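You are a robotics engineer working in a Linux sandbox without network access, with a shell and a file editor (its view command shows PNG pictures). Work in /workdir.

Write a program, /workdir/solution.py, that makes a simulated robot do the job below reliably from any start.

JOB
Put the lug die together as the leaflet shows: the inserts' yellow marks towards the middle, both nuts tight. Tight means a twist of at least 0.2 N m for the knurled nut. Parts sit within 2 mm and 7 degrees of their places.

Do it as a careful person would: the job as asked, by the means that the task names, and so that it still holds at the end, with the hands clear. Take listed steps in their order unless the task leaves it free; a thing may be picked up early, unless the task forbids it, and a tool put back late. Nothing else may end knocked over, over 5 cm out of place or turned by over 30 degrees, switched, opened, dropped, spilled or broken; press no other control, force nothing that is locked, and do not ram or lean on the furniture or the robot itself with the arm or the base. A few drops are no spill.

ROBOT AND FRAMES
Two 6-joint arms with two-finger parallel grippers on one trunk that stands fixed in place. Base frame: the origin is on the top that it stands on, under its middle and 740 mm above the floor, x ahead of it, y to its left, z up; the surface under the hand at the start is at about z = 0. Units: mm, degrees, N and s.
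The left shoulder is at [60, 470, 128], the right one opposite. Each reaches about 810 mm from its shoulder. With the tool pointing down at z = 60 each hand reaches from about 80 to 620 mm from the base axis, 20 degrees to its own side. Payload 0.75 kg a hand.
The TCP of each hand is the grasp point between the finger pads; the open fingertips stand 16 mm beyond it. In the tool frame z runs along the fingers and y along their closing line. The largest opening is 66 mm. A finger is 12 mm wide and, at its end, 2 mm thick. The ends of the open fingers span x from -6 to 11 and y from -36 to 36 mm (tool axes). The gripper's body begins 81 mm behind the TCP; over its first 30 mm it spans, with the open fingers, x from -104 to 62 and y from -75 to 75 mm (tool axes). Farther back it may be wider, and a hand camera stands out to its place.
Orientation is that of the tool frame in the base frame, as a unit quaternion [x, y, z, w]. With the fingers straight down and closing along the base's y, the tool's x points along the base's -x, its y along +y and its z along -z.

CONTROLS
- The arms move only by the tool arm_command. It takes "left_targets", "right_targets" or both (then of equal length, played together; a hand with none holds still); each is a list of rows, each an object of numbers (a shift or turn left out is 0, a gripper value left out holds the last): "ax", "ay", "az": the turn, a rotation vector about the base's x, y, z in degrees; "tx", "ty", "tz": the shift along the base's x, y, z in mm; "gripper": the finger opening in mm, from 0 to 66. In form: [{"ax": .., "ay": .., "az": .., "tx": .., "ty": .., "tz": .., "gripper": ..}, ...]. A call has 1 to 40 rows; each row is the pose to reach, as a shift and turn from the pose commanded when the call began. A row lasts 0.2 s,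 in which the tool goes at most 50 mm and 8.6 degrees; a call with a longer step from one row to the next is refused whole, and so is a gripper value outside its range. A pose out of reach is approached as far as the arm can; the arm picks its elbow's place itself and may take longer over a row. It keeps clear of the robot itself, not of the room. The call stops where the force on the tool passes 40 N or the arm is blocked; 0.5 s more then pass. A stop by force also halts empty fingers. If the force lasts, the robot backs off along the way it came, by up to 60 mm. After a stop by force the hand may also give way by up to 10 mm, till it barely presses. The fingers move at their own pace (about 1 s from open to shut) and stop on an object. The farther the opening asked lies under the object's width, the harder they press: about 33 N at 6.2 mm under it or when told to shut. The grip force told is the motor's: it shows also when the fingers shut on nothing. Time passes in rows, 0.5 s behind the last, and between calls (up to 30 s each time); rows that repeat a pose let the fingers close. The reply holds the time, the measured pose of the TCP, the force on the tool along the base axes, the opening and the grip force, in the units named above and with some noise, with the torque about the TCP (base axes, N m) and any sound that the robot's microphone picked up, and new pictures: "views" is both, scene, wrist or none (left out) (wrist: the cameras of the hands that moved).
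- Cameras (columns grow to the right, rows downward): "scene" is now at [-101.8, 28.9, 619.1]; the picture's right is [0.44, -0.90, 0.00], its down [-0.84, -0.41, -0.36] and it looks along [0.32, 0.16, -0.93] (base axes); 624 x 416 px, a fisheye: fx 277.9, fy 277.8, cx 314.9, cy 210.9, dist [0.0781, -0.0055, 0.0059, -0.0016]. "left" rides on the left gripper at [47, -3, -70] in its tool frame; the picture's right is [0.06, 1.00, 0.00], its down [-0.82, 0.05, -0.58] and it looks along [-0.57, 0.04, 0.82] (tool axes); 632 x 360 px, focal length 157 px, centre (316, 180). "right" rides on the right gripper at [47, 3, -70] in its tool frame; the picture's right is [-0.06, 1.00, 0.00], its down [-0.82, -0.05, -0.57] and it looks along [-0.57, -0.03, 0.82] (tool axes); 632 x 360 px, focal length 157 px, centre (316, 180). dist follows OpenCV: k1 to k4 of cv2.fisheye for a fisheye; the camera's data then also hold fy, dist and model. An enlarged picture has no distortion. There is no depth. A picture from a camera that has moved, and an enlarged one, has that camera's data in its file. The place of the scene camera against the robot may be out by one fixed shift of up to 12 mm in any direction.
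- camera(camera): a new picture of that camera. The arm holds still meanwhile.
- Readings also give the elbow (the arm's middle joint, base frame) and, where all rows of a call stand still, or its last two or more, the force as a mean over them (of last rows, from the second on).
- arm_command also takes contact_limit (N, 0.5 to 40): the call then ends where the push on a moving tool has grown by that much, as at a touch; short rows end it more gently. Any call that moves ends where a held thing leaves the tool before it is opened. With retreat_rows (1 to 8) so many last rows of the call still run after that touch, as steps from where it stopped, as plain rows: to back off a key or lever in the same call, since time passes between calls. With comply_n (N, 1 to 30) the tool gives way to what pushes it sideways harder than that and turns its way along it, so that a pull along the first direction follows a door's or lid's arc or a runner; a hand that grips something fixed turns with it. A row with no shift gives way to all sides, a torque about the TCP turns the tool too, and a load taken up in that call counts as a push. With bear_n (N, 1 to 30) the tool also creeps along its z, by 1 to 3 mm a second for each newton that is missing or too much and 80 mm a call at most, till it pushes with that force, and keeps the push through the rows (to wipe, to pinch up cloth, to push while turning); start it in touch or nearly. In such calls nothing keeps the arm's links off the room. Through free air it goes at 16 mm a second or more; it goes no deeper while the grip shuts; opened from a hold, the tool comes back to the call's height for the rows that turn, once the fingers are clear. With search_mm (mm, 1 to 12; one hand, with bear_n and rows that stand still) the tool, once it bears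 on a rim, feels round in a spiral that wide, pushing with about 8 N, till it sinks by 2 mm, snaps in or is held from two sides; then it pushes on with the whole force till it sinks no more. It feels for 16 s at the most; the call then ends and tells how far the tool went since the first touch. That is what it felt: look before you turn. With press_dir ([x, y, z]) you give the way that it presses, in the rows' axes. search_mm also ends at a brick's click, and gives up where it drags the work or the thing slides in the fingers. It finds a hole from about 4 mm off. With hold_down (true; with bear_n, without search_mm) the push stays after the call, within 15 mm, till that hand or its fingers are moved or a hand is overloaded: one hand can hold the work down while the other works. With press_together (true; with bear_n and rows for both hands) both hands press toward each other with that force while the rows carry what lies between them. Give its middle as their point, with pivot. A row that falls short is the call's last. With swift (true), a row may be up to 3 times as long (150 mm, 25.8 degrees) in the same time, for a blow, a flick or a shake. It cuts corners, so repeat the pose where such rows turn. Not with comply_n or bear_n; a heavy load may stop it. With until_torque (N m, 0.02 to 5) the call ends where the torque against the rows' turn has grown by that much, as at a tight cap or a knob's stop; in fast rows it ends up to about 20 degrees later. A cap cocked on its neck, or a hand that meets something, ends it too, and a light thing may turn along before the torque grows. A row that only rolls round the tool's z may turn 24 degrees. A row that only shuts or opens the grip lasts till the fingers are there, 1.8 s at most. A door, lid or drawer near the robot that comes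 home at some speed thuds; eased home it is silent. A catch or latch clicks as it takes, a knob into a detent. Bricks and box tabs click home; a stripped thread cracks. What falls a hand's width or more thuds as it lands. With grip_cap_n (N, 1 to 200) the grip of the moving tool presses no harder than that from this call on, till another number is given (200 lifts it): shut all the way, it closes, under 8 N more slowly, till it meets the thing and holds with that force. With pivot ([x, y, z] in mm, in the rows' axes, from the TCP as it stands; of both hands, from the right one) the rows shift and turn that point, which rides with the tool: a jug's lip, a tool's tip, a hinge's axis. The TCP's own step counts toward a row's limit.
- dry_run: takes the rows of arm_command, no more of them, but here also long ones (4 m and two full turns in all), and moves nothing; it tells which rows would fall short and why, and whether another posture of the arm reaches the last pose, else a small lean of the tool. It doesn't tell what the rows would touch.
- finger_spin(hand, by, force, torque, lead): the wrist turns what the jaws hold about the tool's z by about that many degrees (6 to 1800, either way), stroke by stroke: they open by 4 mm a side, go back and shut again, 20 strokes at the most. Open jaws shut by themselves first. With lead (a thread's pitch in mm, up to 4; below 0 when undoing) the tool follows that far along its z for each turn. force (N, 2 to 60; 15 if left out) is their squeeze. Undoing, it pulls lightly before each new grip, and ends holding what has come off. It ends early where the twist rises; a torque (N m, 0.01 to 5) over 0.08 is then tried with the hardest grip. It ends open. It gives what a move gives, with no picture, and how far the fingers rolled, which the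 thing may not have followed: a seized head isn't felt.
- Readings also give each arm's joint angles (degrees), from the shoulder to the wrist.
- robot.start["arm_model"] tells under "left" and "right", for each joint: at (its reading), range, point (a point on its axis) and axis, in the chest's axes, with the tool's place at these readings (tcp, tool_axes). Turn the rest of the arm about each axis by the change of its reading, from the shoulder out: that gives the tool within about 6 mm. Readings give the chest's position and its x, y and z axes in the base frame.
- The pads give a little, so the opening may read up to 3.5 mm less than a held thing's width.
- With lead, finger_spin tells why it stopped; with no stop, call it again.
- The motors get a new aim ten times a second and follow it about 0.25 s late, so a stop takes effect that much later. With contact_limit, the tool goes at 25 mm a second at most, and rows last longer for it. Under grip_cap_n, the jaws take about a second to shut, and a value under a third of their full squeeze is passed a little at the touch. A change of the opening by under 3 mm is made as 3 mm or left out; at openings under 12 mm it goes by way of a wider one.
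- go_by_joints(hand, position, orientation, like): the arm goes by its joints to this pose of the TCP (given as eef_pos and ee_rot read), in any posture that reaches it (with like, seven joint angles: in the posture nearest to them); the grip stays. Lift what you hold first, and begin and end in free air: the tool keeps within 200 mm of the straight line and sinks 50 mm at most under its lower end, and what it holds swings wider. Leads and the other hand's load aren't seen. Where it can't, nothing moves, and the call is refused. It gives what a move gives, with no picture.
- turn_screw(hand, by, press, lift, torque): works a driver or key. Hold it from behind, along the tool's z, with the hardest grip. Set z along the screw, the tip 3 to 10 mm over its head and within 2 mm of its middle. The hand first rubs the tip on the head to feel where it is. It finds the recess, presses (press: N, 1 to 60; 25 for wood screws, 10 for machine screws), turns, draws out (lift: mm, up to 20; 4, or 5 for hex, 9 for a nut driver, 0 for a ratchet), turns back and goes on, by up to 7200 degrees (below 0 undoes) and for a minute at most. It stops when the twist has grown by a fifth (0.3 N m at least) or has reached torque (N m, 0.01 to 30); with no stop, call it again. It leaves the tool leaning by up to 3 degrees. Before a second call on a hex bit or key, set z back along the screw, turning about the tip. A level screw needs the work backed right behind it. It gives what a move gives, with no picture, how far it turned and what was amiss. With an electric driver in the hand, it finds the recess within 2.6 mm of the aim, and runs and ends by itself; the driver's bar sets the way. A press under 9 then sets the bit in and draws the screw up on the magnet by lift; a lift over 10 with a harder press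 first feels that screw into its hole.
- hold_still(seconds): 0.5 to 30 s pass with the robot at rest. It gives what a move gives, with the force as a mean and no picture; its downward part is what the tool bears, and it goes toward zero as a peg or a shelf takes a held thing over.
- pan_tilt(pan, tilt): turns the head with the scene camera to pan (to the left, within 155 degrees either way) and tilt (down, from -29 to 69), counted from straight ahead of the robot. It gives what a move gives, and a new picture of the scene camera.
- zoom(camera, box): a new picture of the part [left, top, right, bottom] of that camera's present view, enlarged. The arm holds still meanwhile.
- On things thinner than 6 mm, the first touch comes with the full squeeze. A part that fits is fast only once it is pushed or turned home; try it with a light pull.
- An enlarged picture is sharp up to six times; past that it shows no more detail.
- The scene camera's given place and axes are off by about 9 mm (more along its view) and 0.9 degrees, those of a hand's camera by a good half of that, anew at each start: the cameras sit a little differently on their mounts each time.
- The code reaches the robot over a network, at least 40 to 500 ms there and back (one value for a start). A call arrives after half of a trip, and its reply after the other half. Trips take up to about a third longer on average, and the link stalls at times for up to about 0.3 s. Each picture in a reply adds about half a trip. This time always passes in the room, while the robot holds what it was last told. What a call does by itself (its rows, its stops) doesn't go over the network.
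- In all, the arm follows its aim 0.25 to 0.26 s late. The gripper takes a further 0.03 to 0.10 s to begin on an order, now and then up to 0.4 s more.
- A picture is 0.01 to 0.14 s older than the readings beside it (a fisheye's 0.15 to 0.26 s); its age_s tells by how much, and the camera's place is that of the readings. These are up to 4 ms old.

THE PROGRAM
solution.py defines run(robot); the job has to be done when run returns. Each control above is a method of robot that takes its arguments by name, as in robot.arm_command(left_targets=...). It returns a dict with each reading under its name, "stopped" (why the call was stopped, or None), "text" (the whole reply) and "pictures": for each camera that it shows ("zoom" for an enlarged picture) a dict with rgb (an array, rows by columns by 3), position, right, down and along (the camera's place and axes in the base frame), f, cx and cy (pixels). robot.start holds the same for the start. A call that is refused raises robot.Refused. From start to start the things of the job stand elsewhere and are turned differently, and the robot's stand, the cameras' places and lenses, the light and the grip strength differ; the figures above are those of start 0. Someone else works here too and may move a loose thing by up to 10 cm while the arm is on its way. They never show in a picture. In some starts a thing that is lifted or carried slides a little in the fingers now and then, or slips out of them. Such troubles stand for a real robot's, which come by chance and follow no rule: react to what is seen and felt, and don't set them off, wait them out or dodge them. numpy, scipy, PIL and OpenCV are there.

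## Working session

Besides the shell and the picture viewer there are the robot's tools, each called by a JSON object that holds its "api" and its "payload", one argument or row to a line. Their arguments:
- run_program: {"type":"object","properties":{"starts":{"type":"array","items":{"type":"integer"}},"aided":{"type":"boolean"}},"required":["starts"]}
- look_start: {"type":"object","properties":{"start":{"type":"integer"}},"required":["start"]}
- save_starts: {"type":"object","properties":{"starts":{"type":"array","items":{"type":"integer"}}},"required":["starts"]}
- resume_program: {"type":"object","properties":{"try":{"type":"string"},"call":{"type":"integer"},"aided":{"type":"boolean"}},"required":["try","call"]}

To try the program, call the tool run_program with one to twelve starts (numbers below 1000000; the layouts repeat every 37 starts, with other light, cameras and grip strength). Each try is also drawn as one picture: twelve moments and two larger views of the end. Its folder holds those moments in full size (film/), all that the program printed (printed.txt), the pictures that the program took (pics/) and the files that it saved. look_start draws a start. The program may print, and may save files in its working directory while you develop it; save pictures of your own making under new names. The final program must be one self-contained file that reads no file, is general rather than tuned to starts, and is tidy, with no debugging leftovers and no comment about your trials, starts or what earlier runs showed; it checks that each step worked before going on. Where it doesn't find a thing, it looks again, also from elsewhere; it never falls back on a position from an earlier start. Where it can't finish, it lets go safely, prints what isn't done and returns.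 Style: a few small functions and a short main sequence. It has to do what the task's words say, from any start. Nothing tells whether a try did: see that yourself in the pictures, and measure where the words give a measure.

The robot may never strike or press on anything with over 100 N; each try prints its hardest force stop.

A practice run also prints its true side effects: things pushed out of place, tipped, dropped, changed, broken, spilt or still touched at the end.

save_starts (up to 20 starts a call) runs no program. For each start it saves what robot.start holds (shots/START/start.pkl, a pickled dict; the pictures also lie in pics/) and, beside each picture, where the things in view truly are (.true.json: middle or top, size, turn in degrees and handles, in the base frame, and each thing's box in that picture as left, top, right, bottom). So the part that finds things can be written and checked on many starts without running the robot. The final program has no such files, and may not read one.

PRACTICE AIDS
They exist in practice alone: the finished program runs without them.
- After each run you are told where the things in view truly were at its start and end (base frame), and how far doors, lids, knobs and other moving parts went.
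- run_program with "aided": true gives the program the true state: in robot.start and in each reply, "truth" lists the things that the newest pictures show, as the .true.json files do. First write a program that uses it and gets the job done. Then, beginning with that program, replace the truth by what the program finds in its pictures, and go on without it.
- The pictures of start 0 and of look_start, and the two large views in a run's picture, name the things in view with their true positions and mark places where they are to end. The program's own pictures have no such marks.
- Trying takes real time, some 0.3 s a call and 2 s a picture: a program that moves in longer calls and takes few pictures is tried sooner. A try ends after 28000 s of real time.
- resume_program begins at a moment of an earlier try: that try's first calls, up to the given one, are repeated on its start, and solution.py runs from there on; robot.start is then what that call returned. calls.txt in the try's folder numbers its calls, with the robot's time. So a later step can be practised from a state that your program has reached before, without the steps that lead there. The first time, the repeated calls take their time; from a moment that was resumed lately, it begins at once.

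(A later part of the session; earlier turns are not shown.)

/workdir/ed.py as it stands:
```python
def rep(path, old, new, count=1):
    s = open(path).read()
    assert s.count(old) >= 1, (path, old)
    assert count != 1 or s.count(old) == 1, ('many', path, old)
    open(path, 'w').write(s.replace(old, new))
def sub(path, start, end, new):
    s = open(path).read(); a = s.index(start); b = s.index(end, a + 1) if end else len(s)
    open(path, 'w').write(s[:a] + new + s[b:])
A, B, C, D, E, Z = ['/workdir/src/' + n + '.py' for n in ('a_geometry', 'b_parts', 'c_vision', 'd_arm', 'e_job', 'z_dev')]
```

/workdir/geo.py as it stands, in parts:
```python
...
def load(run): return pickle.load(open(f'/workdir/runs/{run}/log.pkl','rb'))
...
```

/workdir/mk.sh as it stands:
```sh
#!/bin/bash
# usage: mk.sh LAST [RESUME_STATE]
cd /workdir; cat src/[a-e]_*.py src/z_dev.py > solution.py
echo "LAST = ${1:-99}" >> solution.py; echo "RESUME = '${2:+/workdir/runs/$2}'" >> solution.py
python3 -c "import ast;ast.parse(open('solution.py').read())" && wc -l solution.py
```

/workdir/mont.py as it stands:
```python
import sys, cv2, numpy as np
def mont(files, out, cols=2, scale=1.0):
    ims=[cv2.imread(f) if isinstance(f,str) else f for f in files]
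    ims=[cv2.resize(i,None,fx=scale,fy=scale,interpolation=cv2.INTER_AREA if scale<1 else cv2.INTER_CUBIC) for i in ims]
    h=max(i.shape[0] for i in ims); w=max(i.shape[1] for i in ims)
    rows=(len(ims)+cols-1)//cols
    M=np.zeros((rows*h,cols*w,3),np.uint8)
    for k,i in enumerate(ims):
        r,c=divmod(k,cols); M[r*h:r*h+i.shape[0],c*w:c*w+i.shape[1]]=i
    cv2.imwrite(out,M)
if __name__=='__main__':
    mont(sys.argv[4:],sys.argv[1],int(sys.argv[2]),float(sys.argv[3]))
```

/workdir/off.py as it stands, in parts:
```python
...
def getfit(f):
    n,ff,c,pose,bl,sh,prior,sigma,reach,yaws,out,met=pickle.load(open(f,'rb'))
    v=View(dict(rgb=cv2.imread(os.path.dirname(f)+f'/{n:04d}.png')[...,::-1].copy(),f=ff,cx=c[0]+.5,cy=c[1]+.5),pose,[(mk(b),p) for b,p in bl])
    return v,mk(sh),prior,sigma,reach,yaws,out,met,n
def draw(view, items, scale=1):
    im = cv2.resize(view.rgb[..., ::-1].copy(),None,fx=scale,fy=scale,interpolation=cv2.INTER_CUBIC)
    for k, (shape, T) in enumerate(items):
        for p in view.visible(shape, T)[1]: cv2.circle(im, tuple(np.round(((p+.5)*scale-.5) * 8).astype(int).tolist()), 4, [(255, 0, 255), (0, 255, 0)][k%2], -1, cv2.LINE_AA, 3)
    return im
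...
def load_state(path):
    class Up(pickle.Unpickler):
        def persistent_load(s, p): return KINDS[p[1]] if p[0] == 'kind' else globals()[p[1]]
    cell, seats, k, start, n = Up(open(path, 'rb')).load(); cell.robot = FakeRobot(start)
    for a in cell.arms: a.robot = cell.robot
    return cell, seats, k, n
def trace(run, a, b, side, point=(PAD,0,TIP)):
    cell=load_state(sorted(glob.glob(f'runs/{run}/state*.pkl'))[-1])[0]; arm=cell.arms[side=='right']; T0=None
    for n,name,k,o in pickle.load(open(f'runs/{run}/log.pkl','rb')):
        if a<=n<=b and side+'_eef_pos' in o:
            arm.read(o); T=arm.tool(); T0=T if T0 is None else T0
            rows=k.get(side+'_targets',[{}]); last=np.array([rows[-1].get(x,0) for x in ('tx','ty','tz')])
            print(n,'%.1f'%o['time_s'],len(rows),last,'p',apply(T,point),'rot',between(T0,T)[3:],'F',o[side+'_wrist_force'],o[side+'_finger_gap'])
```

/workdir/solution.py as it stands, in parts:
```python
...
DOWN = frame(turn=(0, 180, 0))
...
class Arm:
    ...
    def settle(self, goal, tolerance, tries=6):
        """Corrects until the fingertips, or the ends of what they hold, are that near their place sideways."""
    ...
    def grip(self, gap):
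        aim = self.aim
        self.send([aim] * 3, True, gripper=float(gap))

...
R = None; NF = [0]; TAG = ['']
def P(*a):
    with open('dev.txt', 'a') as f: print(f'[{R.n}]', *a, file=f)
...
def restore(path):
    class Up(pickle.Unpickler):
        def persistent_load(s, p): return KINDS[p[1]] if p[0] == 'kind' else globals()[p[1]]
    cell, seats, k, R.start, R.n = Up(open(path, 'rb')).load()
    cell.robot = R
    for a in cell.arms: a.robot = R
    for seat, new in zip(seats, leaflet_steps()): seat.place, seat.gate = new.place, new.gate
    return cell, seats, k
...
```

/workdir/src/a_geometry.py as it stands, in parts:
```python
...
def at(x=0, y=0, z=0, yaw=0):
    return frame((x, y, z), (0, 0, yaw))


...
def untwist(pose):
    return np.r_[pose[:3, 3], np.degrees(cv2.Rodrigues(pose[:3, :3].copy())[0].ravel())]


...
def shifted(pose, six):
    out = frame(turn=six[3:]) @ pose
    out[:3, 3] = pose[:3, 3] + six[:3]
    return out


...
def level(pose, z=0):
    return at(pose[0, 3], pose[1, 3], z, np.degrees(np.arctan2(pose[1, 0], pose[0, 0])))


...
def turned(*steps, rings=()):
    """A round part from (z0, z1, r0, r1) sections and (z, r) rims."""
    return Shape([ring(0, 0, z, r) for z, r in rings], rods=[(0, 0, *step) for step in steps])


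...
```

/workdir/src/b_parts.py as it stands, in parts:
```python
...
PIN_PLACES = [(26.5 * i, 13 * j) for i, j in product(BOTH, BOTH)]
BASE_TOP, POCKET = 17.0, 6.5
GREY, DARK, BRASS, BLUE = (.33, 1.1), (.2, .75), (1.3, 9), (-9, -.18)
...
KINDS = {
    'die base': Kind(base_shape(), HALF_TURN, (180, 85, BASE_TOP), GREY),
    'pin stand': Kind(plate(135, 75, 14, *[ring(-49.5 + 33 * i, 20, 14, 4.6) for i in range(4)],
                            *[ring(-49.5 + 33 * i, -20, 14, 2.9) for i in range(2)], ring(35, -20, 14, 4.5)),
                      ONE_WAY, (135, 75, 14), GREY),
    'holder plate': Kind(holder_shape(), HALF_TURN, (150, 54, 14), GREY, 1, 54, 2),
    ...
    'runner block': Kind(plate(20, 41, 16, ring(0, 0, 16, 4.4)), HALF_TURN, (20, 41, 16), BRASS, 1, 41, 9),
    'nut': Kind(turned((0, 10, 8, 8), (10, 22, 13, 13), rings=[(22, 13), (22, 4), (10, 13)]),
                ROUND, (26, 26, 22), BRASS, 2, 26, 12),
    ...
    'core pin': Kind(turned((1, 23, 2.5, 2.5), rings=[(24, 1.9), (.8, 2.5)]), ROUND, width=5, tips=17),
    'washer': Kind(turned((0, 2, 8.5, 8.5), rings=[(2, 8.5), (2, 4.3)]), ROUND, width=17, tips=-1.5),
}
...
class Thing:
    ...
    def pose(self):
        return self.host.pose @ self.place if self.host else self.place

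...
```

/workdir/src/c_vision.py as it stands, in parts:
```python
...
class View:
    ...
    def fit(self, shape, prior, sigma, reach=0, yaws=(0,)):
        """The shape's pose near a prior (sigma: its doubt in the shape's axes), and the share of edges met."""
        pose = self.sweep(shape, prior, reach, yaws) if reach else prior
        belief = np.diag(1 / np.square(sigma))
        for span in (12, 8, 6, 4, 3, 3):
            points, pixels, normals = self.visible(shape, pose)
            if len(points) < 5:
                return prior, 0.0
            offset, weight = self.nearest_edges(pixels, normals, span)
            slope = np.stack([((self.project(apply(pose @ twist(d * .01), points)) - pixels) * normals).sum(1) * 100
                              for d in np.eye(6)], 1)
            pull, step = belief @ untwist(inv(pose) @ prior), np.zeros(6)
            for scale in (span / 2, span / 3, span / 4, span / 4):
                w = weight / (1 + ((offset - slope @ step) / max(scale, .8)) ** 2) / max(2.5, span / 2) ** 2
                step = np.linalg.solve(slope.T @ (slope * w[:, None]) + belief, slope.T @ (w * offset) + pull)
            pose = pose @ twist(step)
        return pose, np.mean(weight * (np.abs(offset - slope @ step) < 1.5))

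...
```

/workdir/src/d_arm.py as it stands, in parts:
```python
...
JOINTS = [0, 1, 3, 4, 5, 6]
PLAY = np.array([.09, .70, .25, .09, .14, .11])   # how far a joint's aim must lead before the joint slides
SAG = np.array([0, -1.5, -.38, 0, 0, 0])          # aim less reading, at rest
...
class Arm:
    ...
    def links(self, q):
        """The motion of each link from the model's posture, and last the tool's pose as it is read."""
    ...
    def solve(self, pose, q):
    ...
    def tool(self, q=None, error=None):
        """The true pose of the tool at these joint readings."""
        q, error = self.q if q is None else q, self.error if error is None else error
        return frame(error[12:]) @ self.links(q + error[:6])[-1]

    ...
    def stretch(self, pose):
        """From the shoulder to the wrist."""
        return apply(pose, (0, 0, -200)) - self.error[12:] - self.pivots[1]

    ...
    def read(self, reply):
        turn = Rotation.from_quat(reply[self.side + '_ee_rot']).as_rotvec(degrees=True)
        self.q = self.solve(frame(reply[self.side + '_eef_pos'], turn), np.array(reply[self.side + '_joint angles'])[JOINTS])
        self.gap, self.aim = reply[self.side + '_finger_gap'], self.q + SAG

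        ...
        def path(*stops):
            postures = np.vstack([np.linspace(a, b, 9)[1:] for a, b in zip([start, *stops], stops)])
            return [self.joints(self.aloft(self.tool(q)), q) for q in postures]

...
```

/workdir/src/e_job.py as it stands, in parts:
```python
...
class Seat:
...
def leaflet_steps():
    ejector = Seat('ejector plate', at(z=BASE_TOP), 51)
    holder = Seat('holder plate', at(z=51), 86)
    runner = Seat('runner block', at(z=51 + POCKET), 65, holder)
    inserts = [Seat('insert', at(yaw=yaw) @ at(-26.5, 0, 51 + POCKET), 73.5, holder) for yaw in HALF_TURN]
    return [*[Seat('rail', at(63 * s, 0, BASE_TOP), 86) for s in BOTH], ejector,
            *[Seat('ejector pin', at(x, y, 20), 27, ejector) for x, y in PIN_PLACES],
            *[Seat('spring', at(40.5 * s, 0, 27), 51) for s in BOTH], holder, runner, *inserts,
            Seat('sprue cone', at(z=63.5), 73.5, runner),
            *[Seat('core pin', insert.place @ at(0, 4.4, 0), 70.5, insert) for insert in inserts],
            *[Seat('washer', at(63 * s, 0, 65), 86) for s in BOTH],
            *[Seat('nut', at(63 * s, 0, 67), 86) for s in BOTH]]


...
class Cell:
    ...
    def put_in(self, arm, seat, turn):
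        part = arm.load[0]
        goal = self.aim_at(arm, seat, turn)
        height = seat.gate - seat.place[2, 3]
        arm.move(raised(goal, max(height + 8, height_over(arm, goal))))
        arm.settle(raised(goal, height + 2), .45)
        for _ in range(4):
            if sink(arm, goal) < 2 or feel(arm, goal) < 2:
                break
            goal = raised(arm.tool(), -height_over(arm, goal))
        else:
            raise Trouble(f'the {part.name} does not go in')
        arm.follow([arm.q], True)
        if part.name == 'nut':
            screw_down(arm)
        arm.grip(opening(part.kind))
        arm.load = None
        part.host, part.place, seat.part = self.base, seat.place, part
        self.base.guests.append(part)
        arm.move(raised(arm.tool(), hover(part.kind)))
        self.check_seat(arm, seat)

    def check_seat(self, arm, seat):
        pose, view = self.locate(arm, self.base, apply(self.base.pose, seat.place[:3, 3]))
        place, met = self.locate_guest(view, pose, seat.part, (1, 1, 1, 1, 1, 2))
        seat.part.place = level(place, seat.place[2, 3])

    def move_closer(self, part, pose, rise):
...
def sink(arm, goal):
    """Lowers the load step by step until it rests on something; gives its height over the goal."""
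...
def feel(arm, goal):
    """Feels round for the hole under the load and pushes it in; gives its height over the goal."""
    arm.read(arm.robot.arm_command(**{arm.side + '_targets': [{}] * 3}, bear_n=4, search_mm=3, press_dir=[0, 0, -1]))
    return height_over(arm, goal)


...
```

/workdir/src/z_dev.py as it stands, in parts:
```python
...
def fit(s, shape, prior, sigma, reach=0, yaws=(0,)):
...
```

View /workdir/v/a.png

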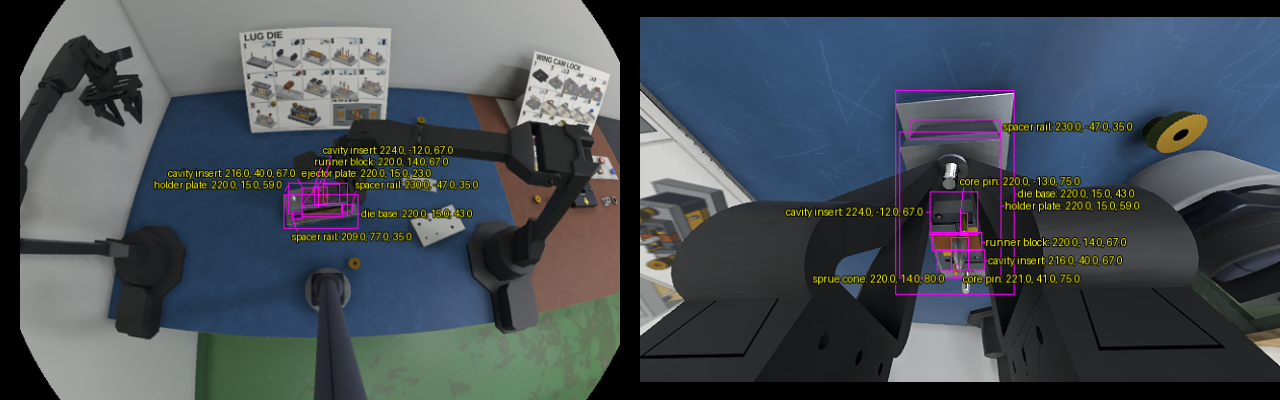

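```bash
cd /workdir
python3 - <<'E'
from off import *
ims=[]
for f in ('runs/019_start4/fits/0651_024_locate.pkl','runs/019_start4/fits/0543_003_locate.pkl'):
    v,sh,prior,sigma,reach,yaws,o,met,n=getfit(f); ims.append(draw(v,[(sh,o)],2))
cv2.imwrite('v/a.png',np.vstack(ims))
E
```

```text
(no output)
```

View /workdir/v/a.png

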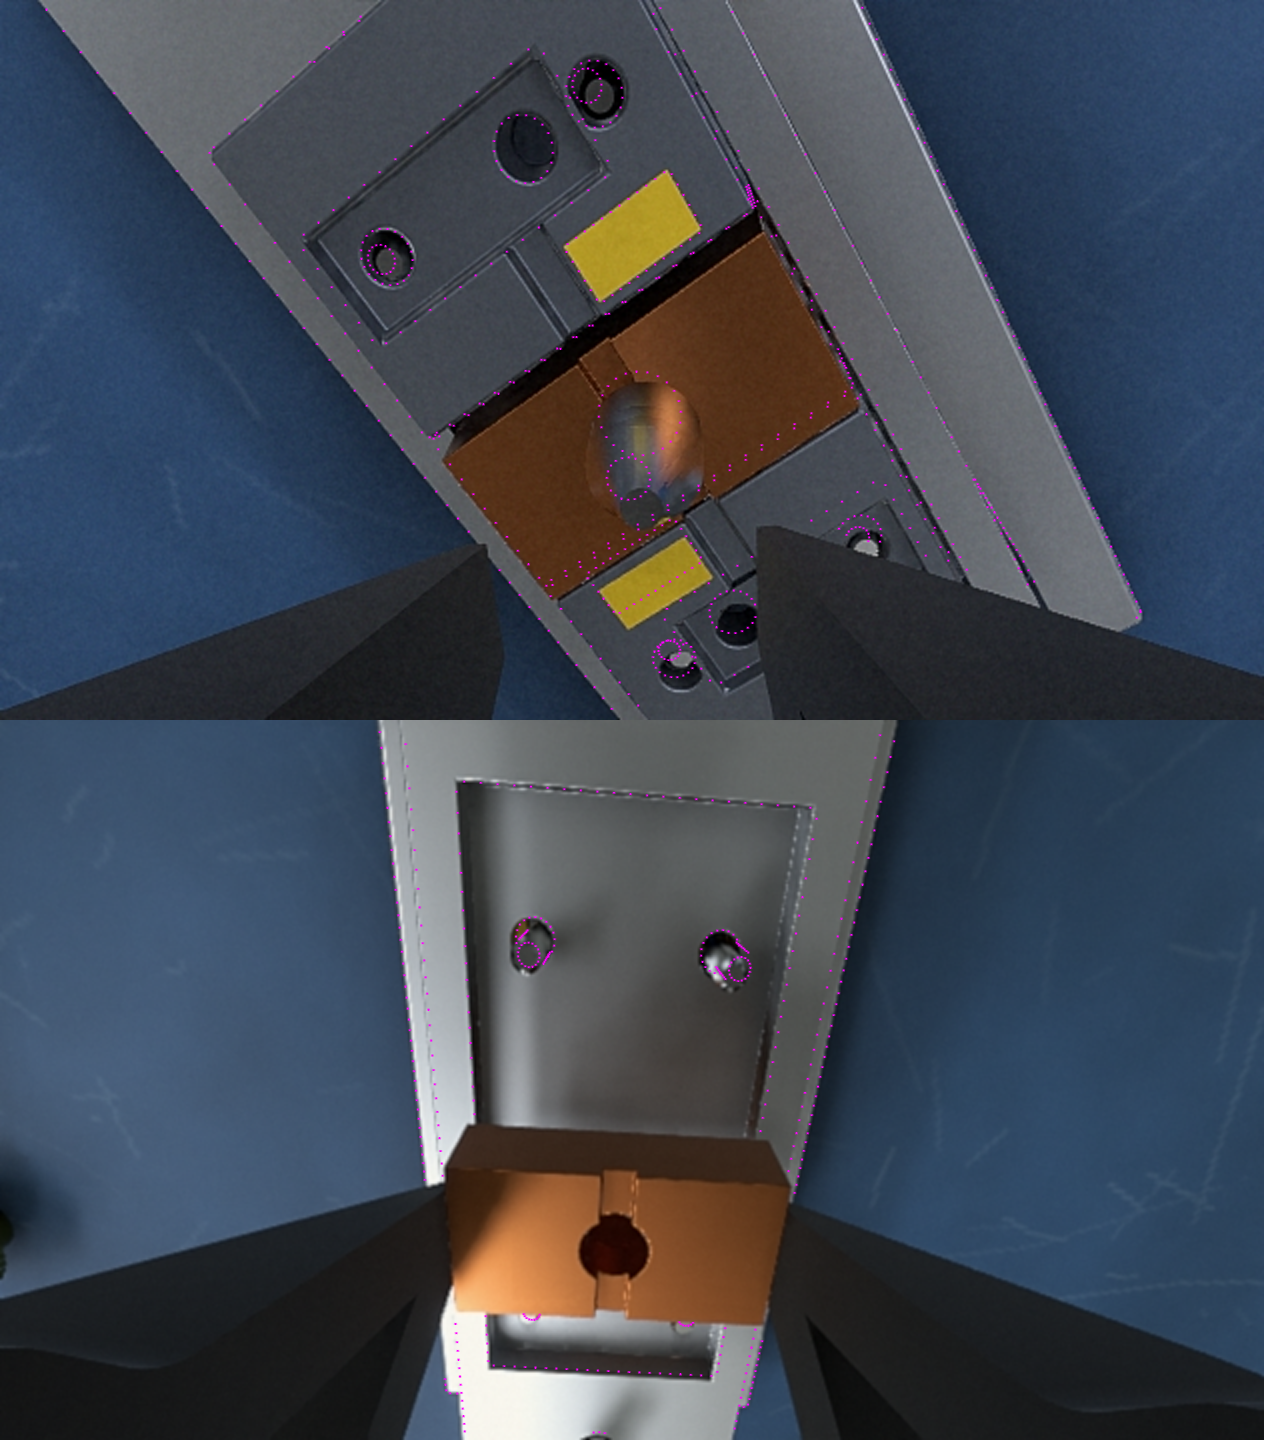

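```bash
cd /workdir && python3 - <<'E'
from ed import *
rep(B,"17.0, 6.5","17.0, 7.0")
rep(E,"Seat('sprue cone', at(z=63.5), 73.5, runner)","Seat('sprue cone', at(z=64), 74, runner)")
rep(E,"at(0, 4.4, 0), 70.5, insert)","at(0, 4.4, 4), 71, insert)")
rep(E,"65, holder)","65, holder)")
rep(E,"73.5, holder)","74, holder)")
rep(E,"            if sink(arm, goal) < 2 or feel(arm, goal) < 2:","            if part.name == 'nut': sink(arm, goal); break\n            if sink(arm, goal) < (8 if part.name == 'washer' else 2) or feel(arm, goal) < 2:")
rep(E,"        seat.part.place = level(place, seat.place[2, 3])\n","")
rep(E,"    for _ in range(4):\n        reply = arm.robot.finger_spin","    for _ in range(4):\n        reply = arm.robot.finger_spin")
E
./mk.sh 19 019_start4/state17.pkl
```

```text
1180 solution.py
```

{"api": "resume_program", "payload": {
  "try": "019_start4",
  "call": 760
}}

```text
start 4: the program ran to its end; ended at 1570 s after 79 calls; force stops 0; side effects: none; picture: runs/020_start4/film.png
truly, at the start (base frame, mm): die base middle [220.0, 13.0, 43.0], turned -81.0 degrees; spacer rail middle [306.0, 216.0, 17.0], turned 59.0 degrees; spacer rail middle [248.0, 359.0, 17.0], turned -153.0 degrees; ejector plate middle [349.0, 81.0, 5.0], turned 171.0 degrees; ejector pin middle [166.0, -231.0, 32.0], turned -73.0 degrees; ejector pin middle [176.0, -263.0, 32.0], turned -73.0 degrees; ejector pin middle [186.0, -294.0, 32.0], turned -73.0 degrees; ejector pin middle [196.0, -326.0, 32.0], turned -73.0 degrees; return spring middle [281.0, -136.0, 12.0], turned -18.0 degrees; return spring middle [520.0, -245.0, 12.0], turned -20.0 degrees; holder plate middle [413.0, 386.0, 7.0], turned 22.0 degrees; runner block middle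 [228.0, 270.0, 8.0], turned 119.0 degrees; cavity insert middle [178.0, 166.0, 8.0], turned -68.0 degrees; cavity insert middle [542.0, 289.0, 8.0], turned 141.0 degrees; sprue cone middle [309.0, -82.0, 15.0], turned 121.0 degrees; washer middle [298.0, -238.0, 15.0], turned -103.0 degrees
truly, at the end (base frame, mm): die base middle [219.0, 15.0, 43.0], turned -81.0 degrees; spacer rail middle [229.0, -47.0, 35.0], turned 99.0 degrees; ejector pin middle [202.0, 38.0, 47.0], turned -96.0 degrees; ejector pin middle [228.0, 43.0, 47.0], turned -156.0 degrees; ejector pin middle [211.0, -13.0, 47.0], turned -10.0 degrees; ejector pin middle [237.0, -9.0, 47.0], turned -77.0 degrees; holder plate middle [219.0, 15.0, 59.0], turned -81.0 degrees; runner block middle [220.0, 14.0, 67.0], turned 99.0 degrees; cavity insert middle [215.0, 40.0, 67.0], turned -81.0 degrees; cavity insert middle [223.0, -12.0, 67.0], turned 99.0 degrees; sprue cone middle [220.0, 14.0, 80.0], turned -169.0 degrees; washer middle [295.0, -242.0, 15.0], turned -86.0 degrees; washer middle [230.0, -47.0, 67.0], turned -48.0 degrees; knurled nut middle [64.0, -64.0, 11.0], turned 117.0 degrees; knurled nut middle [514.0, -313.0, 11.0], turned 120.0 degrees; pin stand middle [155.0, -291.0, 7.0], turned -68.0 degrees
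^^^^^^^^^^^^^^^^^^^^^^^^^^^^^^^^^^^^^^^^^^^^^^^^^^
  File "solution.py", line 885, in locate
    raise Trouble(f'the {thing.name} is not where it was')
<run_path>.Trouble: the nut is not where it was
```

```bash
cd /workdir && cut -c1-700 runs/020_start4/dev.txt | grep -v "settle 1"
```

```text
[760] ===== STEP 17 washer real 0 robot 0 sim None
[760] PICK right washer [ 291.62 -282.53   32.47] lean 0 q [ 39.   2. 130.   1.  48.   5.]
[764]   fit 1 locate met 0.82 n 192 f 496 [-3.71  1.57  0.77 -0.09  0.1   0.81]
[764]   fit 2 locate_guest met 0.45 n 61 f 496 [ 0.07  0.01  0.01 -0.    0.01 -0.  ]
[767]   settle 0.7 in 1 [ 0.11 -0.5  -0.14 -0.03 -0.01 -0.16]
[768]   grip 0 -> 16.4
[769] PUT washer [-63.   0.  65.] turn 0
[773]   fit 3 check_hold met 0.39 n 61 f 942 [ 0.44 -0.16  0.09 -0.   -0.03 -0.  ]
[774]   fit 4 locate met 0.74 n 500 f 403 [ 1.27 -0.85 -0.06 -0.13 -0.28 -0.43]
[780]   settle 0.45 in 5 [ 0.21  0.21  0.1   0.2  -0.11  0.11]
[782]   sink 21.07 in 2 [-0.15  1.06 21.07  0.44 -0.   -0.2 ] F [-2.0, -6.0, 0.1]
[783]   feel 3.39 [ 0.13  0.81  3.39  0.12 -0.03 -0.17] 1473.8  it sank and bears again, or is held from two sides; the com [' [-0.1, -0.3, -17.5]']
[785]   sink 3.53 in 2 [-0.05  0.03  3.53  0.93 -0.3   0.01] F [0.4, 0.7, 13.0]
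[787]   grip 27 -> 27.3
[789]   fit 5 locate met 0.77 n 764 f 387 [ 0.36  0.5  -0.25 -0.02 -0.23  0.05]
[789]   fit 6 locate_guest met 0.54 n 47 f 387 [ 0.46  0.19  0.31  0.04 -0.03 -0.  ]
[789] ===== STEP 18 nut real 138 robot 137 sim 1481.3
[789] PICK left nut [ 66.25 -63.35 -75.01] lean 0 q [89. 43. 62. -2. 76. 19.]
[796]   fit 7 locate met 0.23 n 101 f 942 [-1.31  3.28  0.38  0.    0.01 -0.  ]
[797]   fit 8 locate met 0.36 n 101 f 587 [-1.07  3.22  0.38 -0.01  0.   -0.  ]
[797] TROUBLE the nut is not where it was
[813] SURVEY 5
[813] PICK left nut [ 66.27 -63.34 -75.01] lean 0 q [89. 43. 62. -2. 76. 19.]
[817]   fit 9 locate met 0.18 n 102 f 936 [-1.08  3.19  0.19  0.    0.02 -0.  ]
[818]   fit 10 locate met 0.38 n 101 f 594 [-0.85  3.24  0.37 -0.01 -0.   -0.  ]
[818] TROUBLE the nut is not where it was
[834] SURVEY 5
[834] PICK left nut [ 66.25 -63.34 -75.01] lean 0 q [89. 43. 62. -2. 76. 19.]
[838]   fit 11 locate met 0.21 n 101 f 936 [-1.09  3.73  0.28  0.01  0.   -0.  ]
[839]   fit 12 locate met 0.34 n 101 f 601 [-0.9   3.73  0.39  0.01  0.01 -0.  ]
[839] TROUBLE the nut is not where it was
[839] Traceback (most recent call last):
  File "solution.py", line 1170, in run
    try: cell.fill(seats[k]); break
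         ~~~~~~~~~^^^^^^^^^^
  File "solution.py", line 1020, in fill
    self.pick(arm, part, grasp, source)
    ~~~~~~~~~^^^^^^^^^^^^^^^^^^^^^^^^^^
  File "solution.py", line 1122, in g
    o = f(*a, **k)
  File "solution.py", line 910, in pick
    pose, view = self.locate(arm, part.host or part, part.pose[:3, 3] if part.host else None)
                 ~~~~~~~~~~~^^^^^^^^^^^^^^^^^^^^^^^^^^^^^^^^^^^^^^^^^^^^^^^^^^^^^^^^^^^^^^^^^
  File "solution.py", line 885, in locate
    raise Trouble(f'the {thing.name} is not where it was')
<run_path>.Trouble: the nut is not where it was
```

```bash
cd /workdir; python3 mont.py v/a.png 2 1 $(ls runs/020_start4/fits/*.jpg | sed -n '1p;3p;5p;7p') runs/019_start4/fits/0730_040_locate.jpg runs/019_start4/fits/0765_046_locate.jpg; python3 -c "
from off import *
trace('019_start4',731,738,'right',(3,0,13))"
```

```text
731 1379.7 4 [  0.86   0.56 -21.15] p [ 302.72 -233.54   25.05] rot [0. 0. 0.] F [0.5, -0.1, 1.1] 27.3
732 1381.1 3 [ 0.06 -0.1  -6.4 ] p [ 302.48 -233.65   19.26] rot [-0.15  0.06 -0.35] F [-1.6, -0.9, 1.2] 27.3
733 1382.6 3 [ 0.21 -0.08 -3.58] p [ 303.03 -233.14   15.63] rot [ 0.22  0.11 -0.19] F [-1.0, -0.8, -0.2] 27.3
734 1384.0 3 [-0.49 -0.54  0.01] p [ 302.93 -233.24   15.53] rot [ 0.22  0.11 -0.19] F [2.8, 1.4, 1.0] 27.3
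735 1385.7 3 [0. 0. 0.] p [ 302.92 -233.38   15.44] rot [ 0.07  0.16 -0.19] F [0.4, 1.6, 0.3] 16.4
736 1387.3 4 [-0.72 -0.59 27.47] p [ 300.99 -235.95   36.58] rot [-0.97  0.93 -0.24] F [3.8, 2.7, -1.2] 16.4
737 1389.8 8 [-2.02 -1.53 79.33] p [ 299.89 -236.58  116.31] rot [-0.83  0.96 -0.32] F [0.4, 0.7, -2.8] 16.4
738 1394.7 20 [-50.44 274.05  12.15] p [249.71  41.8  131.77] rot [   0.26    0.51 -106.44] F [-6.6, -17.7, -4.8] 16.4
```

View /workdir/v/a.png

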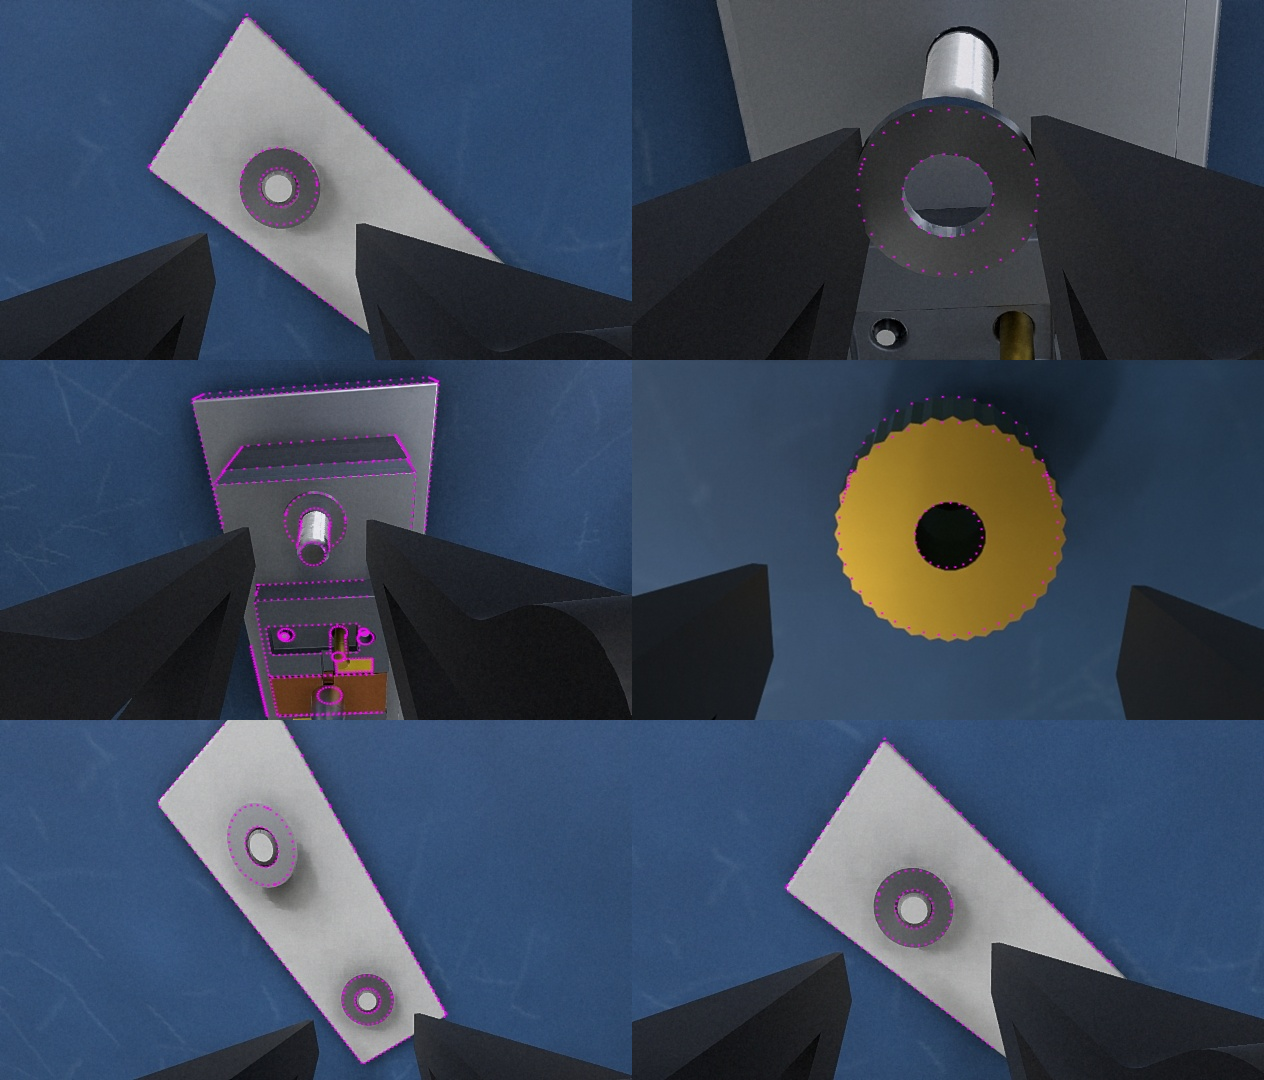

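```bash
cd /workdir && cat > fr.py <<'E'
from off import *
def samples(run):
    cell=load_state(sorted(glob.glob(f'runs/{run}/state*.pkl'))[-1])[0]; L=pickle.load(open(f'runs/{run}/log.pkl','rb')); out=[]
    for arm in cell.arms:
        prev=None; s=np.zeros(6)
        for n,name,k,o in L:
            if arm.side+'_eef_pos' not in o: continue
            rows=k.get(arm.side+'_targets'); q0=arm.q; arm.read(o)
            if rows is None: continue
            if 'bear_n' in k or prev is None or len(rows)>8: prev=1; s=np.zeros(6); continue
            six=np.array([rows[-1][x] for x in ('tx','ty','tz','ax','ay','az')])
            if norm(six)<1e-6: continue
            g=arm.solve(shifted(arm.links(q0+SAG)[-1],six),q0)-SAG; c=g-q0; moved=arm.q-q0
            out.append((arm.side=='right',q0,c,arm.q-g,s.copy(),arm.tool()[2,3],np.hypot(*arm.stretch(arm.tool())[:2]),abs(o[arm.side+'_wrist_force'][2])))
            s=np.where(np.abs(moved)>.15,np.sign(moved),0)
    return out
if __name__=='__main__':
  for run in sys.argv[1:]:
    S=samples(run)
    for side in (0,1):
        T=[t for t in S if t[0]==side and t[7]<7]
        if len(T)<15: continue
        c,e,s=[np.array([t[i] for t in T]) for i in (2,3,4)]; r=np.array([t[6] for t in T])
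        print(run,side,len(T))
        for j in range(6):
            txt=''
            for name,m in (('same',(s[:,j]*c[:,j]>.2)),('rev',(s[:,j]*c[:,j]<-.2))):
                for sg in (1,-1):
                    mm=m&(c[:,j]*sg>0); x=(e[:,j]*np.sign(c[:,j]))[mm]
                    txt+=f' {name}{sg:+d} n{len(x):3d} '+(f'{np.median(x):5.2f}±{x.std():.2f}' if len(x) else ' '*10)
            print('  j',j,txt)
E
python3 fr.py 018_start4 019_start4 016_start4
```

```text
018_start4 0 19
  j 0  same+1 n  1 -0.03±0.00 same-1 n  0            rev+1 n  0            rev-1 n  0           
  j 1  same+1 n  3  0.05±0.07 same-1 n  2 -0.02±0.14 rev+1 n  0            rev-1 n  1 -1.74±0.00
  j 2  same+1 n  5 -0.18±0.12 same-1 n  2  0.19±0.15 rev+1 n  0            rev-1 n  0           
  j 3  same+1 n  0            same-1 n  2  0.14±0.19 rev+1 n  2  0.29±0.22 rev-1 n  1  0.28±0.00
  j 4  same+1 n  2  0.01±0.07 same-1 n  6 -0.01±0.13 rev+1 n  1  0.29±0.00 rev-1 n  1 -0.01±0.00
  j 5  same+1 n  2 -0.01±0.13 same-1 n  0            rev+1 n  1  0.08±0.00 rev-1 n  1  0.54±0.00
018_start4 1 143
  j 0  same+1 n  0            same-1 n  0            rev+1 n  3  0.03±0.12 rev-1 n  2  0.12±0.06
  j 1  same+1 n 21  0.14±0.20 same-1 n 10  0.07±0.21 rev+1 n  1 -0.24±0.00 rev-1 n 10 -0.28±0.21
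  j 2  same+1 n 45 -0.04±0.24 same-1 n 12 -0.03±0.27 rev+1 n  6 -0.11±0.29 rev-1 n 10 -0.19±0.25
  j 3  same+1 n  0            same-1 n  2  0.06±0.29 rev+1 n  5 -0.00±0.07 rev-1 n  7  0.05±0.10
  j 4  same+1 n 15  0.03±0.23 same-1 n 48 -0.01±0.28 rev+1 n 14  0.05±0.34 rev-1 n  8  0.05±0.20
  j 5  same+1 n  3  0.11±0.31 same-1 n  6 -0.02±0.27 rev+1 n 12 -0.02±0.24 rev-1 n 12  0.04±0.33
019_start4 0 58
  j 0  same+1 n  1  0.10±0.00 same-1 n  1  0.04±0.00 rev+1 n  0            rev-1 n  0           
  j 1  same+1 n 11  0.06±0.13 same-1 n  5 -0.13±0.24 rev+1 n  0            rev-1 n  7 -0.34±0.29
  j 2  same+1 n 22  0.06±0.21 same-1 n  5  0.03±0.29 rev+1 n  1 -0.03±0.00 rev-1 n  4 -0.22±0.29
  j 3  same+1 n  1  0.46±0.00 same-1 n  1  0.20±0.00 rev+1 n  6  0.10±0.14 rev-1 n  6  0.02±0.35
  j 4  same+1 n  6  0.05±0.24 same-1 n 19 -0.04±0.21 rev+1 n  6 -0.15±0.09 rev-1 n  3 -0.26±0.32
  j 5  same+1 n  2  0.38±0.36 same-1 n  4  0.05±0.19 rev+1 n  7  0.05±0.32 rev-1 n  6  0.27±0.29
019_start4 1 113
  j 0  same+1 n  1 -0.04±0.00 same-1 n  1  0.15±0.00 rev+1 n  1 -0.04±0.00 rev-1 n  0           
  j 1  same+1 n 16  0.05±0.14 same-1 n  9 -0.07±0.49 rev+1 n  5 -0.30±0.15 rev-1 n  7 -0.44±0.31
  j 2  same+1 n 37 -0.04±0.24 same-1 n  9 -0.06±0.18 rev+1 n  6 -0.14±0.38 rev-1 n  7 -0.27±0.75
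  j 3  same+1 n  3  0.22±0.05 same-1 n  0            rev+1 n  3  0.17±0.21 rev-1 n  7  0.13±0.12
  j 4  same+1 n 10  0.07±0.16 same-1 n 41  0.01±0.22 rev+1 n 14 -0.17±0.40 rev-1 n  8  0.17±0.28
  j 5  same+1 n  3 -0.14±0.12 same-1 n  4  0.08±0.31 rev+1 n  8  0.06±0.16 rev-1 n  8  0.12±0.30
016_start4 0 134
  j 0  same+1 n  1 -0.01±0.00 same-1 n  1 -0.08±0.00 rev+1 n  1 -0.17±0.00 rev-1 n  1 -0.11±0.00
  j 1  same+1 n 31 -0.02±0.16 same-1 n  8 -0.59±0.44 rev+1 n  4 -0.29±0.30 rev-1 n  4 -0.63±0.57
  j 2  same+1 n 52 -0.04±0.22 same-1 n 10  0.07±0.25 rev+1 n  2 -0.03±0.04 rev-1 n  9 -0.33±0.20
  j 3  same+1 n  0            same-1 n  1 -0.00±0.00 rev+1 n  6  0.10±0.10 rev-1 n  3  0.03±0.16
  j 4  same+1 n  9  0.09±0.15 same-1 n 54 -0.04±0.23 rev+1 n 12 -0.19±0.44 rev-1 n  4 -0.23±0.18
  j 5  same+1 n  0            same-1 n  3  0.02±0.21 rev+1 n  8 -0.06±0.24 rev-1 n  5  0.20±0.21
```

```bash
cd /workdir && python3 - <<'E'
from ed import *
rep(D,"[.09, .70, .25, .09, .14, .11]","[.09, .85, .33, .06, .14, .08]")
rep(B,"width=17, tips=-1.5","width=17, tips=-4")
rep(E,"(8 if part.name == 'washer' else 2)","(11 if part.name == 'washer' else 2)")
rep(B,"turned((0, 10, 8, 8), (10, 22, 13, 13), rings=[(22, 13), (22, 4), (10, 13)])","turned((0, 10, 8, 8), (10, 22, 13, 13), rings=[(22, 13.2), (22, 4.1), (10, 13.2)])")
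rep(C,"""        for span in (12, 8, 6, 4, 3, 3):
""","""        grain = max(1, self.f / norm(pose[:3, 3] - self.pose[:3, 3]) / 4.5)
        for span in np.array([12, 8, 6, 4, 3, 3]) * grain:
""")
rep(C,"max(scale, .8)) ** 2) / max(2.5, span / 2) ** 2","max(scale, .8 * grain)) ** 2) / max(2.5, span / 2 / grain) ** 2")
rep(C,"(np.abs(offset - slope @ step) < 1.5))","(np.abs(offset - slope @ step) < 1.5 * grain))")
E
cat > o5.py <<'E'
from off import *
for run in sys.argv[1:]:
    for f in sorted(glob.glob(f'runs/{run}/fits/*.pkl')):
        v,sh,prior,sigma,reach,yaws,o,met,n=getfit(f)
        if v.f/norm(prior[:3,3]-v.pose[:3,3])<5.5: continue
        if len(sh.edges)==86+16 or 'nut' in f: pass
        if abs(sh.edges[:,2].max()-22)<.01 and np.abs(sh.edges[:,0]).max()>12: sh=KINDS['nut'].shape
        p,m=v.fit(sh,prior,sigma,reach,yaws); print(os.path.basename(f)[5:-4],len(sh.edges),'%.2f -> %.2f'%(met,m),untwist(inv(o)@p))
E
python3 o5.py 018_start4 019_start4 020_start4
```

```text
003_check_hold 66 0.55 -> 0.71 [ 0.87 -0.09  0.07  0.    0.02 -0.  ]
010_check_hold 66 0.69 -> 0.69 [ 0.11  0.02  0.02  0.02  0.01 -0.  ]
017_check_hold 66 0.69 -> 0.76 [-0.   -0.    0.01  0.   -0.02 -0.  ]
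024_check_hold 66 0.49 -> 0.67 [ 0.01 -0.03 -0.01 -0.01 -0.    0.  ]
029_locate 79 0.67 -> 0.89 [-0.04 -0.1   0.32  0.01 -0.02 -0.  ]
030_check_hold 79 0.86 -> 0.94 [-0.07 -0.08  0.1  -0.14 -0.01 -0.  ]
034_locate 79 0.69 -> 0.83 [ 0.06 -0.16  0.36 -0.04 -0.   -0.  ]
035_check_hold 79 0.62 -> 0.79 [-0.18 -0.11  0.26  0.06  0.11  0.  ]
001_locate 146 0.88 -> 0.88 [ 0.02  0.    0.06 -0.01  0.01 -0.  ]
002_check_hold 146 0.87 -> 0.89 [-0.01 -0.01  0.02  0.    0.06  0.04]
009_check_hold 281 0.59 -> 0.85 [ 0.65 -0.12  0.4   0.07 -0.36  0.17]
014_locate 281 0.77 -> 0.85 [ 0.01  0.03 -0.06  0.02  0.03  0.  ]
015_check_hold 281 0.79 -> 0.88 [-0.02 -0.02  0.02  0.01  0.19 -0.03]
020_locate 20 1.00 -> 1.00 [-0. -0.  0.  0.  0.  0.]
021_check_hold 20 0.82 -> 0.91 [ 0.   -0.01  0.02 -0.   -0.01 -0.  ]
028_check_hold 40 0.73 -> 0.87 [ 0.02  0.01 -0.03 -0.01 -0.02  0.  ]
030_locate_guest 281 0.86 -> 0.87 [-0.   -0.01  0.    0.    0.   -0.01]
035_check_hold 40 0.53 -> 0.74 [ 0.02  0.05 -0.05 -0.07 -0.11 -0.  ]
042_check_hold 57 0.41 -> 0.49 [-0.18  0.01  0.41 -0.01 -0.36 -0.  ]
048_check_hold 57 0.35 -> 0.46 [-0.22  0.    0.35 -0.02 -0.27 -0.  ]
003_check_hold 57 0.39 -> 0.44 [-0.18  0.01  0.28 -0.01 -0.27 -0.  ]
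007_locate 108 0.23 -> 0.69 [ 0.09  0.39  1.41 -0.11 -0.01 -0.01]
009_locate 108 0.18 -> 0.64 [ 0.01  0.47  1.7  -0.08 -0.04 -0.01]
011_locate 108 0.21 -> 0.61 [ 0.05  0.37  1.49 -0.12  0.   -0.01]
```

```bash
cd /workdir && python3 - <<'E'
from ed import *
rep(B,"rings=[(22, 13.2), (22, 4.1), (10, 13.2)]","rings=[(22, 13.4), (22, 4.15), (10, 13.4)]")
rep(E,"if part.name == 'nut': sink(arm, goal); break","if part.name == 'nut': sink(arm, goal); feel(arm, goal); break")
E
./mk.sh 19 020_start4/state18.pkl
```

```text
1181 solution.py
```

{"api": "resume_program", "payload": {
  "try": "020_start4",
  "call": 834
}}

```text
start 4: the program ran to its end; ended at 1905 s after 43 calls; force stops 0; side effects: none; picture: runs/021_start4/film.png
truly, at the start (base frame, mm): die base middle [220.0, 13.0, 43.0], turned -81.0 degrees; spacer rail middle [306.0, 216.0, 17.0], turned 59.0 degrees; spacer rail middle [248.0, 359.0, 17.0], turned -153.0 degrees; ejector plate middle [349.0, 81.0, 5.0], turned 171.0 degrees; ejector pin middle [166.0, -231.0, 32.0], turned -73.0 degrees; ejector pin middle [176.0, -263.0, 32.0], turned -73.0 degrees; ejector pin middle [186.0, -294.0, 32.0], turned -73.0 degrees; ejector pin middle [196.0, -326.0, 32.0], turned -73.0 degrees; return spring middle [281.0, -136.0, 12.0], turned -18.0 degrees; return spring middle [520.0, -245.0, 12.0], turned -20.0 degrees; holder plate middle [413.0, 386.0, 7.0], turned 22.0 degrees; runner block middle [228.0, 270.0, 8.0], turned 119.0 degrees; cavity insert middle [178.0, 166.0, 8.0], turned -68.0 degrees; cavity insert middle [542.0, 289.0, 8.0], turned 141.0 degrees; sprue cone middle [309.0, -82.0, 15.0], turned 121.0 degrees; washer middle [298.0, -238.0, 15.0], turned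 -103.0 degrees
truly, at the end (base frame, mm): die base middle [219.0, 15.0, 43.0], turned -81.0 degrees; spacer rail middle [209.0, 77.0, 35.0], turned 99.0 degrees; spacer rail middle [229.0, -47.0, 35.0], turned 99.0 degrees; ejector plate middle [220.0, 15.0, 23.0], turned 99.0 degrees; ejector pin middle [202.0, 38.0, 47.0], turned -96.0 degrees; holder plate middle [219.0, 15.0, 59.0], turned -81.0 degrees; runner block middle [220.0, 14.0, 67.0], turned 99.0 degrees; cavity insert middle [215.0, 40.0, 67.0], turned -81.0 degrees; cavity insert middle [223.0, -12.0, 67.0], turned 99.0 degrees; core pin middle [229.0, 45.0, 77.0], turned 6.0 degrees; sprue cone middle [220.0, 14.0, 80.0], turned -169.0 degrees; washer middle [295.0, -242.0, 15.0], turned -86.0 degrees; knurled nut middle [209.0, 77.0, 77.0], turned -115.0 degrees; knurled nut middle [514.0, -313.0, 11.0], turned 120.0 degrees; washer rest middle [289.0, -267.0, 8.0], turned -103.0 degrees; thumb nut middle [231.0, -665.0, 7.0], turned -90.0 degrees
```

```bash
cd /workdir && cut -c1-800 runs/021_start4/dev.txt | grep -v "settle 1"
```

```text
[834] ===== STEP 18 nut real 0 robot 0 sim None
[834] PICK left nut [ 66.25 -63.34 -75.01] lean 0 q [89. 43. 62. -2. 76. 19.]
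[838]   fit 1 locate met 0.74 n 102 f 942 [-0.96  3.12  0.92 -0.08  0.02 -0.01]
[847]   settle 0.7 in 2 [-0.31 -0.38 -0.01 -0.06  0.13 -0.13]
[848]   grip 0 -> 26.5
[849] PUT nut [63.  0. 67.] turn 180
[853]   fit 2 check_hold met 0.77 n 103 f 902 [-0.5   0.02 -0.21  0.05  0.05  0.  ]
[854]   fit 3 locate met 0.63 n 729 f 412 [ 0.4  -0.09  1.7  -0.11 -0.42 -0.02]
[861]   settle 0.45 in 6 [0.06 0.16 0.4  0.1  0.05 0.13]
[863]   sink 18.47 in 2 [ 0.39 -3.12 18.47 -0.87 -0.09  0.15] F [0.4, -3.9, 4.5]
[864]   feel 9.26 [ 0.03  0.22  9.26 -1.09 -0.22  0.05] 1614.6 it sank and bears again, or is held from two sides; the comm ['h: [-0.5, 3.3, -9.0]']
[866] None [209.26  81.7  107.43] 65.8 ['time_s: 1690.2', 'left_eef_pos: [211.9, 82.1, 105.0]', 'left_wrist_force: [2.5, -4.7, 0.4]', 'left_mean force: [1.59, -3.88, -0.06]', 'left_torque: [0.02, 0.05, 0.02]', 'left_finger_gap: 65.8', 'left_gripper_force: 0.1', 'fingers rolled: 690.0', 'strokes: 5']
[867] None [210.32  80.76 106.6 ] 40.8 ['time_s: 1755.5', 'left_eef_pos: [212.9, 81.2, 104.1]', 'left_wrist_force: [-1.0, 2.9, -1.6]', 'left_mean force: [-1.3, 2.79, -2.93]', 'left_torque: [-0.19, -0.04, 0.05]', 'left_finger_gap: 40.8', 'left_gripper_force: 0.1', 'fingers rolled: 410.0', 'strokes: 7']
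[868] None [210.86  80.15 102.9 ] 65.8 ['time_s: 1822.6', 'left_eef_pos: [213.4, 80.6, 100.4]', 'left_wrist_force: [-0.1, 1.4, -0.8]', 'left_mean force: [-0.11, 0.48, -0.32]', 'left_torque: [-0.1, -0.01, 0.06]', 'left_finger_gap: 65.8', 'left_gripper_force: 0.0', 'fingers rolled: 730.0', 'strokes: 5']
[869] None [210.67  80.34 100.9 ] 40.8 ['time_s: 1886.9', 'left_eef_pos: [213.2, 80.8, 98.4]', 'left_wrist_force: [0.4, 0.0, 0.0]', 'left_mean force: [0.03, 0.2, -0.09]', 'left_torque: [-0.13, 0.0, 0.02]', 'left_finger_gap: 40.8', 'left_gripper_force: 0.0', 'fingers rolled: 900.0', 'strokes: 6']
[870]   grip 36 -> 35.9
[872]   fit 4 locate met 0.61 n 765 f 468 [-0.48 -0.38  1.4  -0.05 -0.23  0.02]
[872]   fit 5 locate_guest met 0.83 n 103 f 468 [ 0.07 -0.03  0.1   0.21 -0.07 -0.  ]
[872] end of steps
```

```bash
cd /workdir
./mk.sh 3; cat >> solution.py <<'E'
def experiment(R):
    cell, seats, k = restore('/workdir/runs/021_start4/state18.pkl'); arm = cell.arms[0]
    arm.read(R.hold_still(seconds=.5)); T = arm.tool()
    goal = at(209.5, 78, 94, np.degrees(np.arctan2(-T[0, 1], T[1, 1]))) @ DOWN
    for i in range(3):
        arm.grip(40); arm.settle(goal, .7); t = time.time()
        r = R.finger_spin(hand='left', by=720, force=15, torque=.4, lead=1.25); arm.read(r)
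        P(time.time() - t, arm.tool()[:3, 3], r['stopped'], [l for l in r['text'].split('\n') if not l.startswith(('right', 'chest', 'head'))], [a for a in r if 'right' not in a and 'left' not in a])
E
```

```text
1181 solution.py
```

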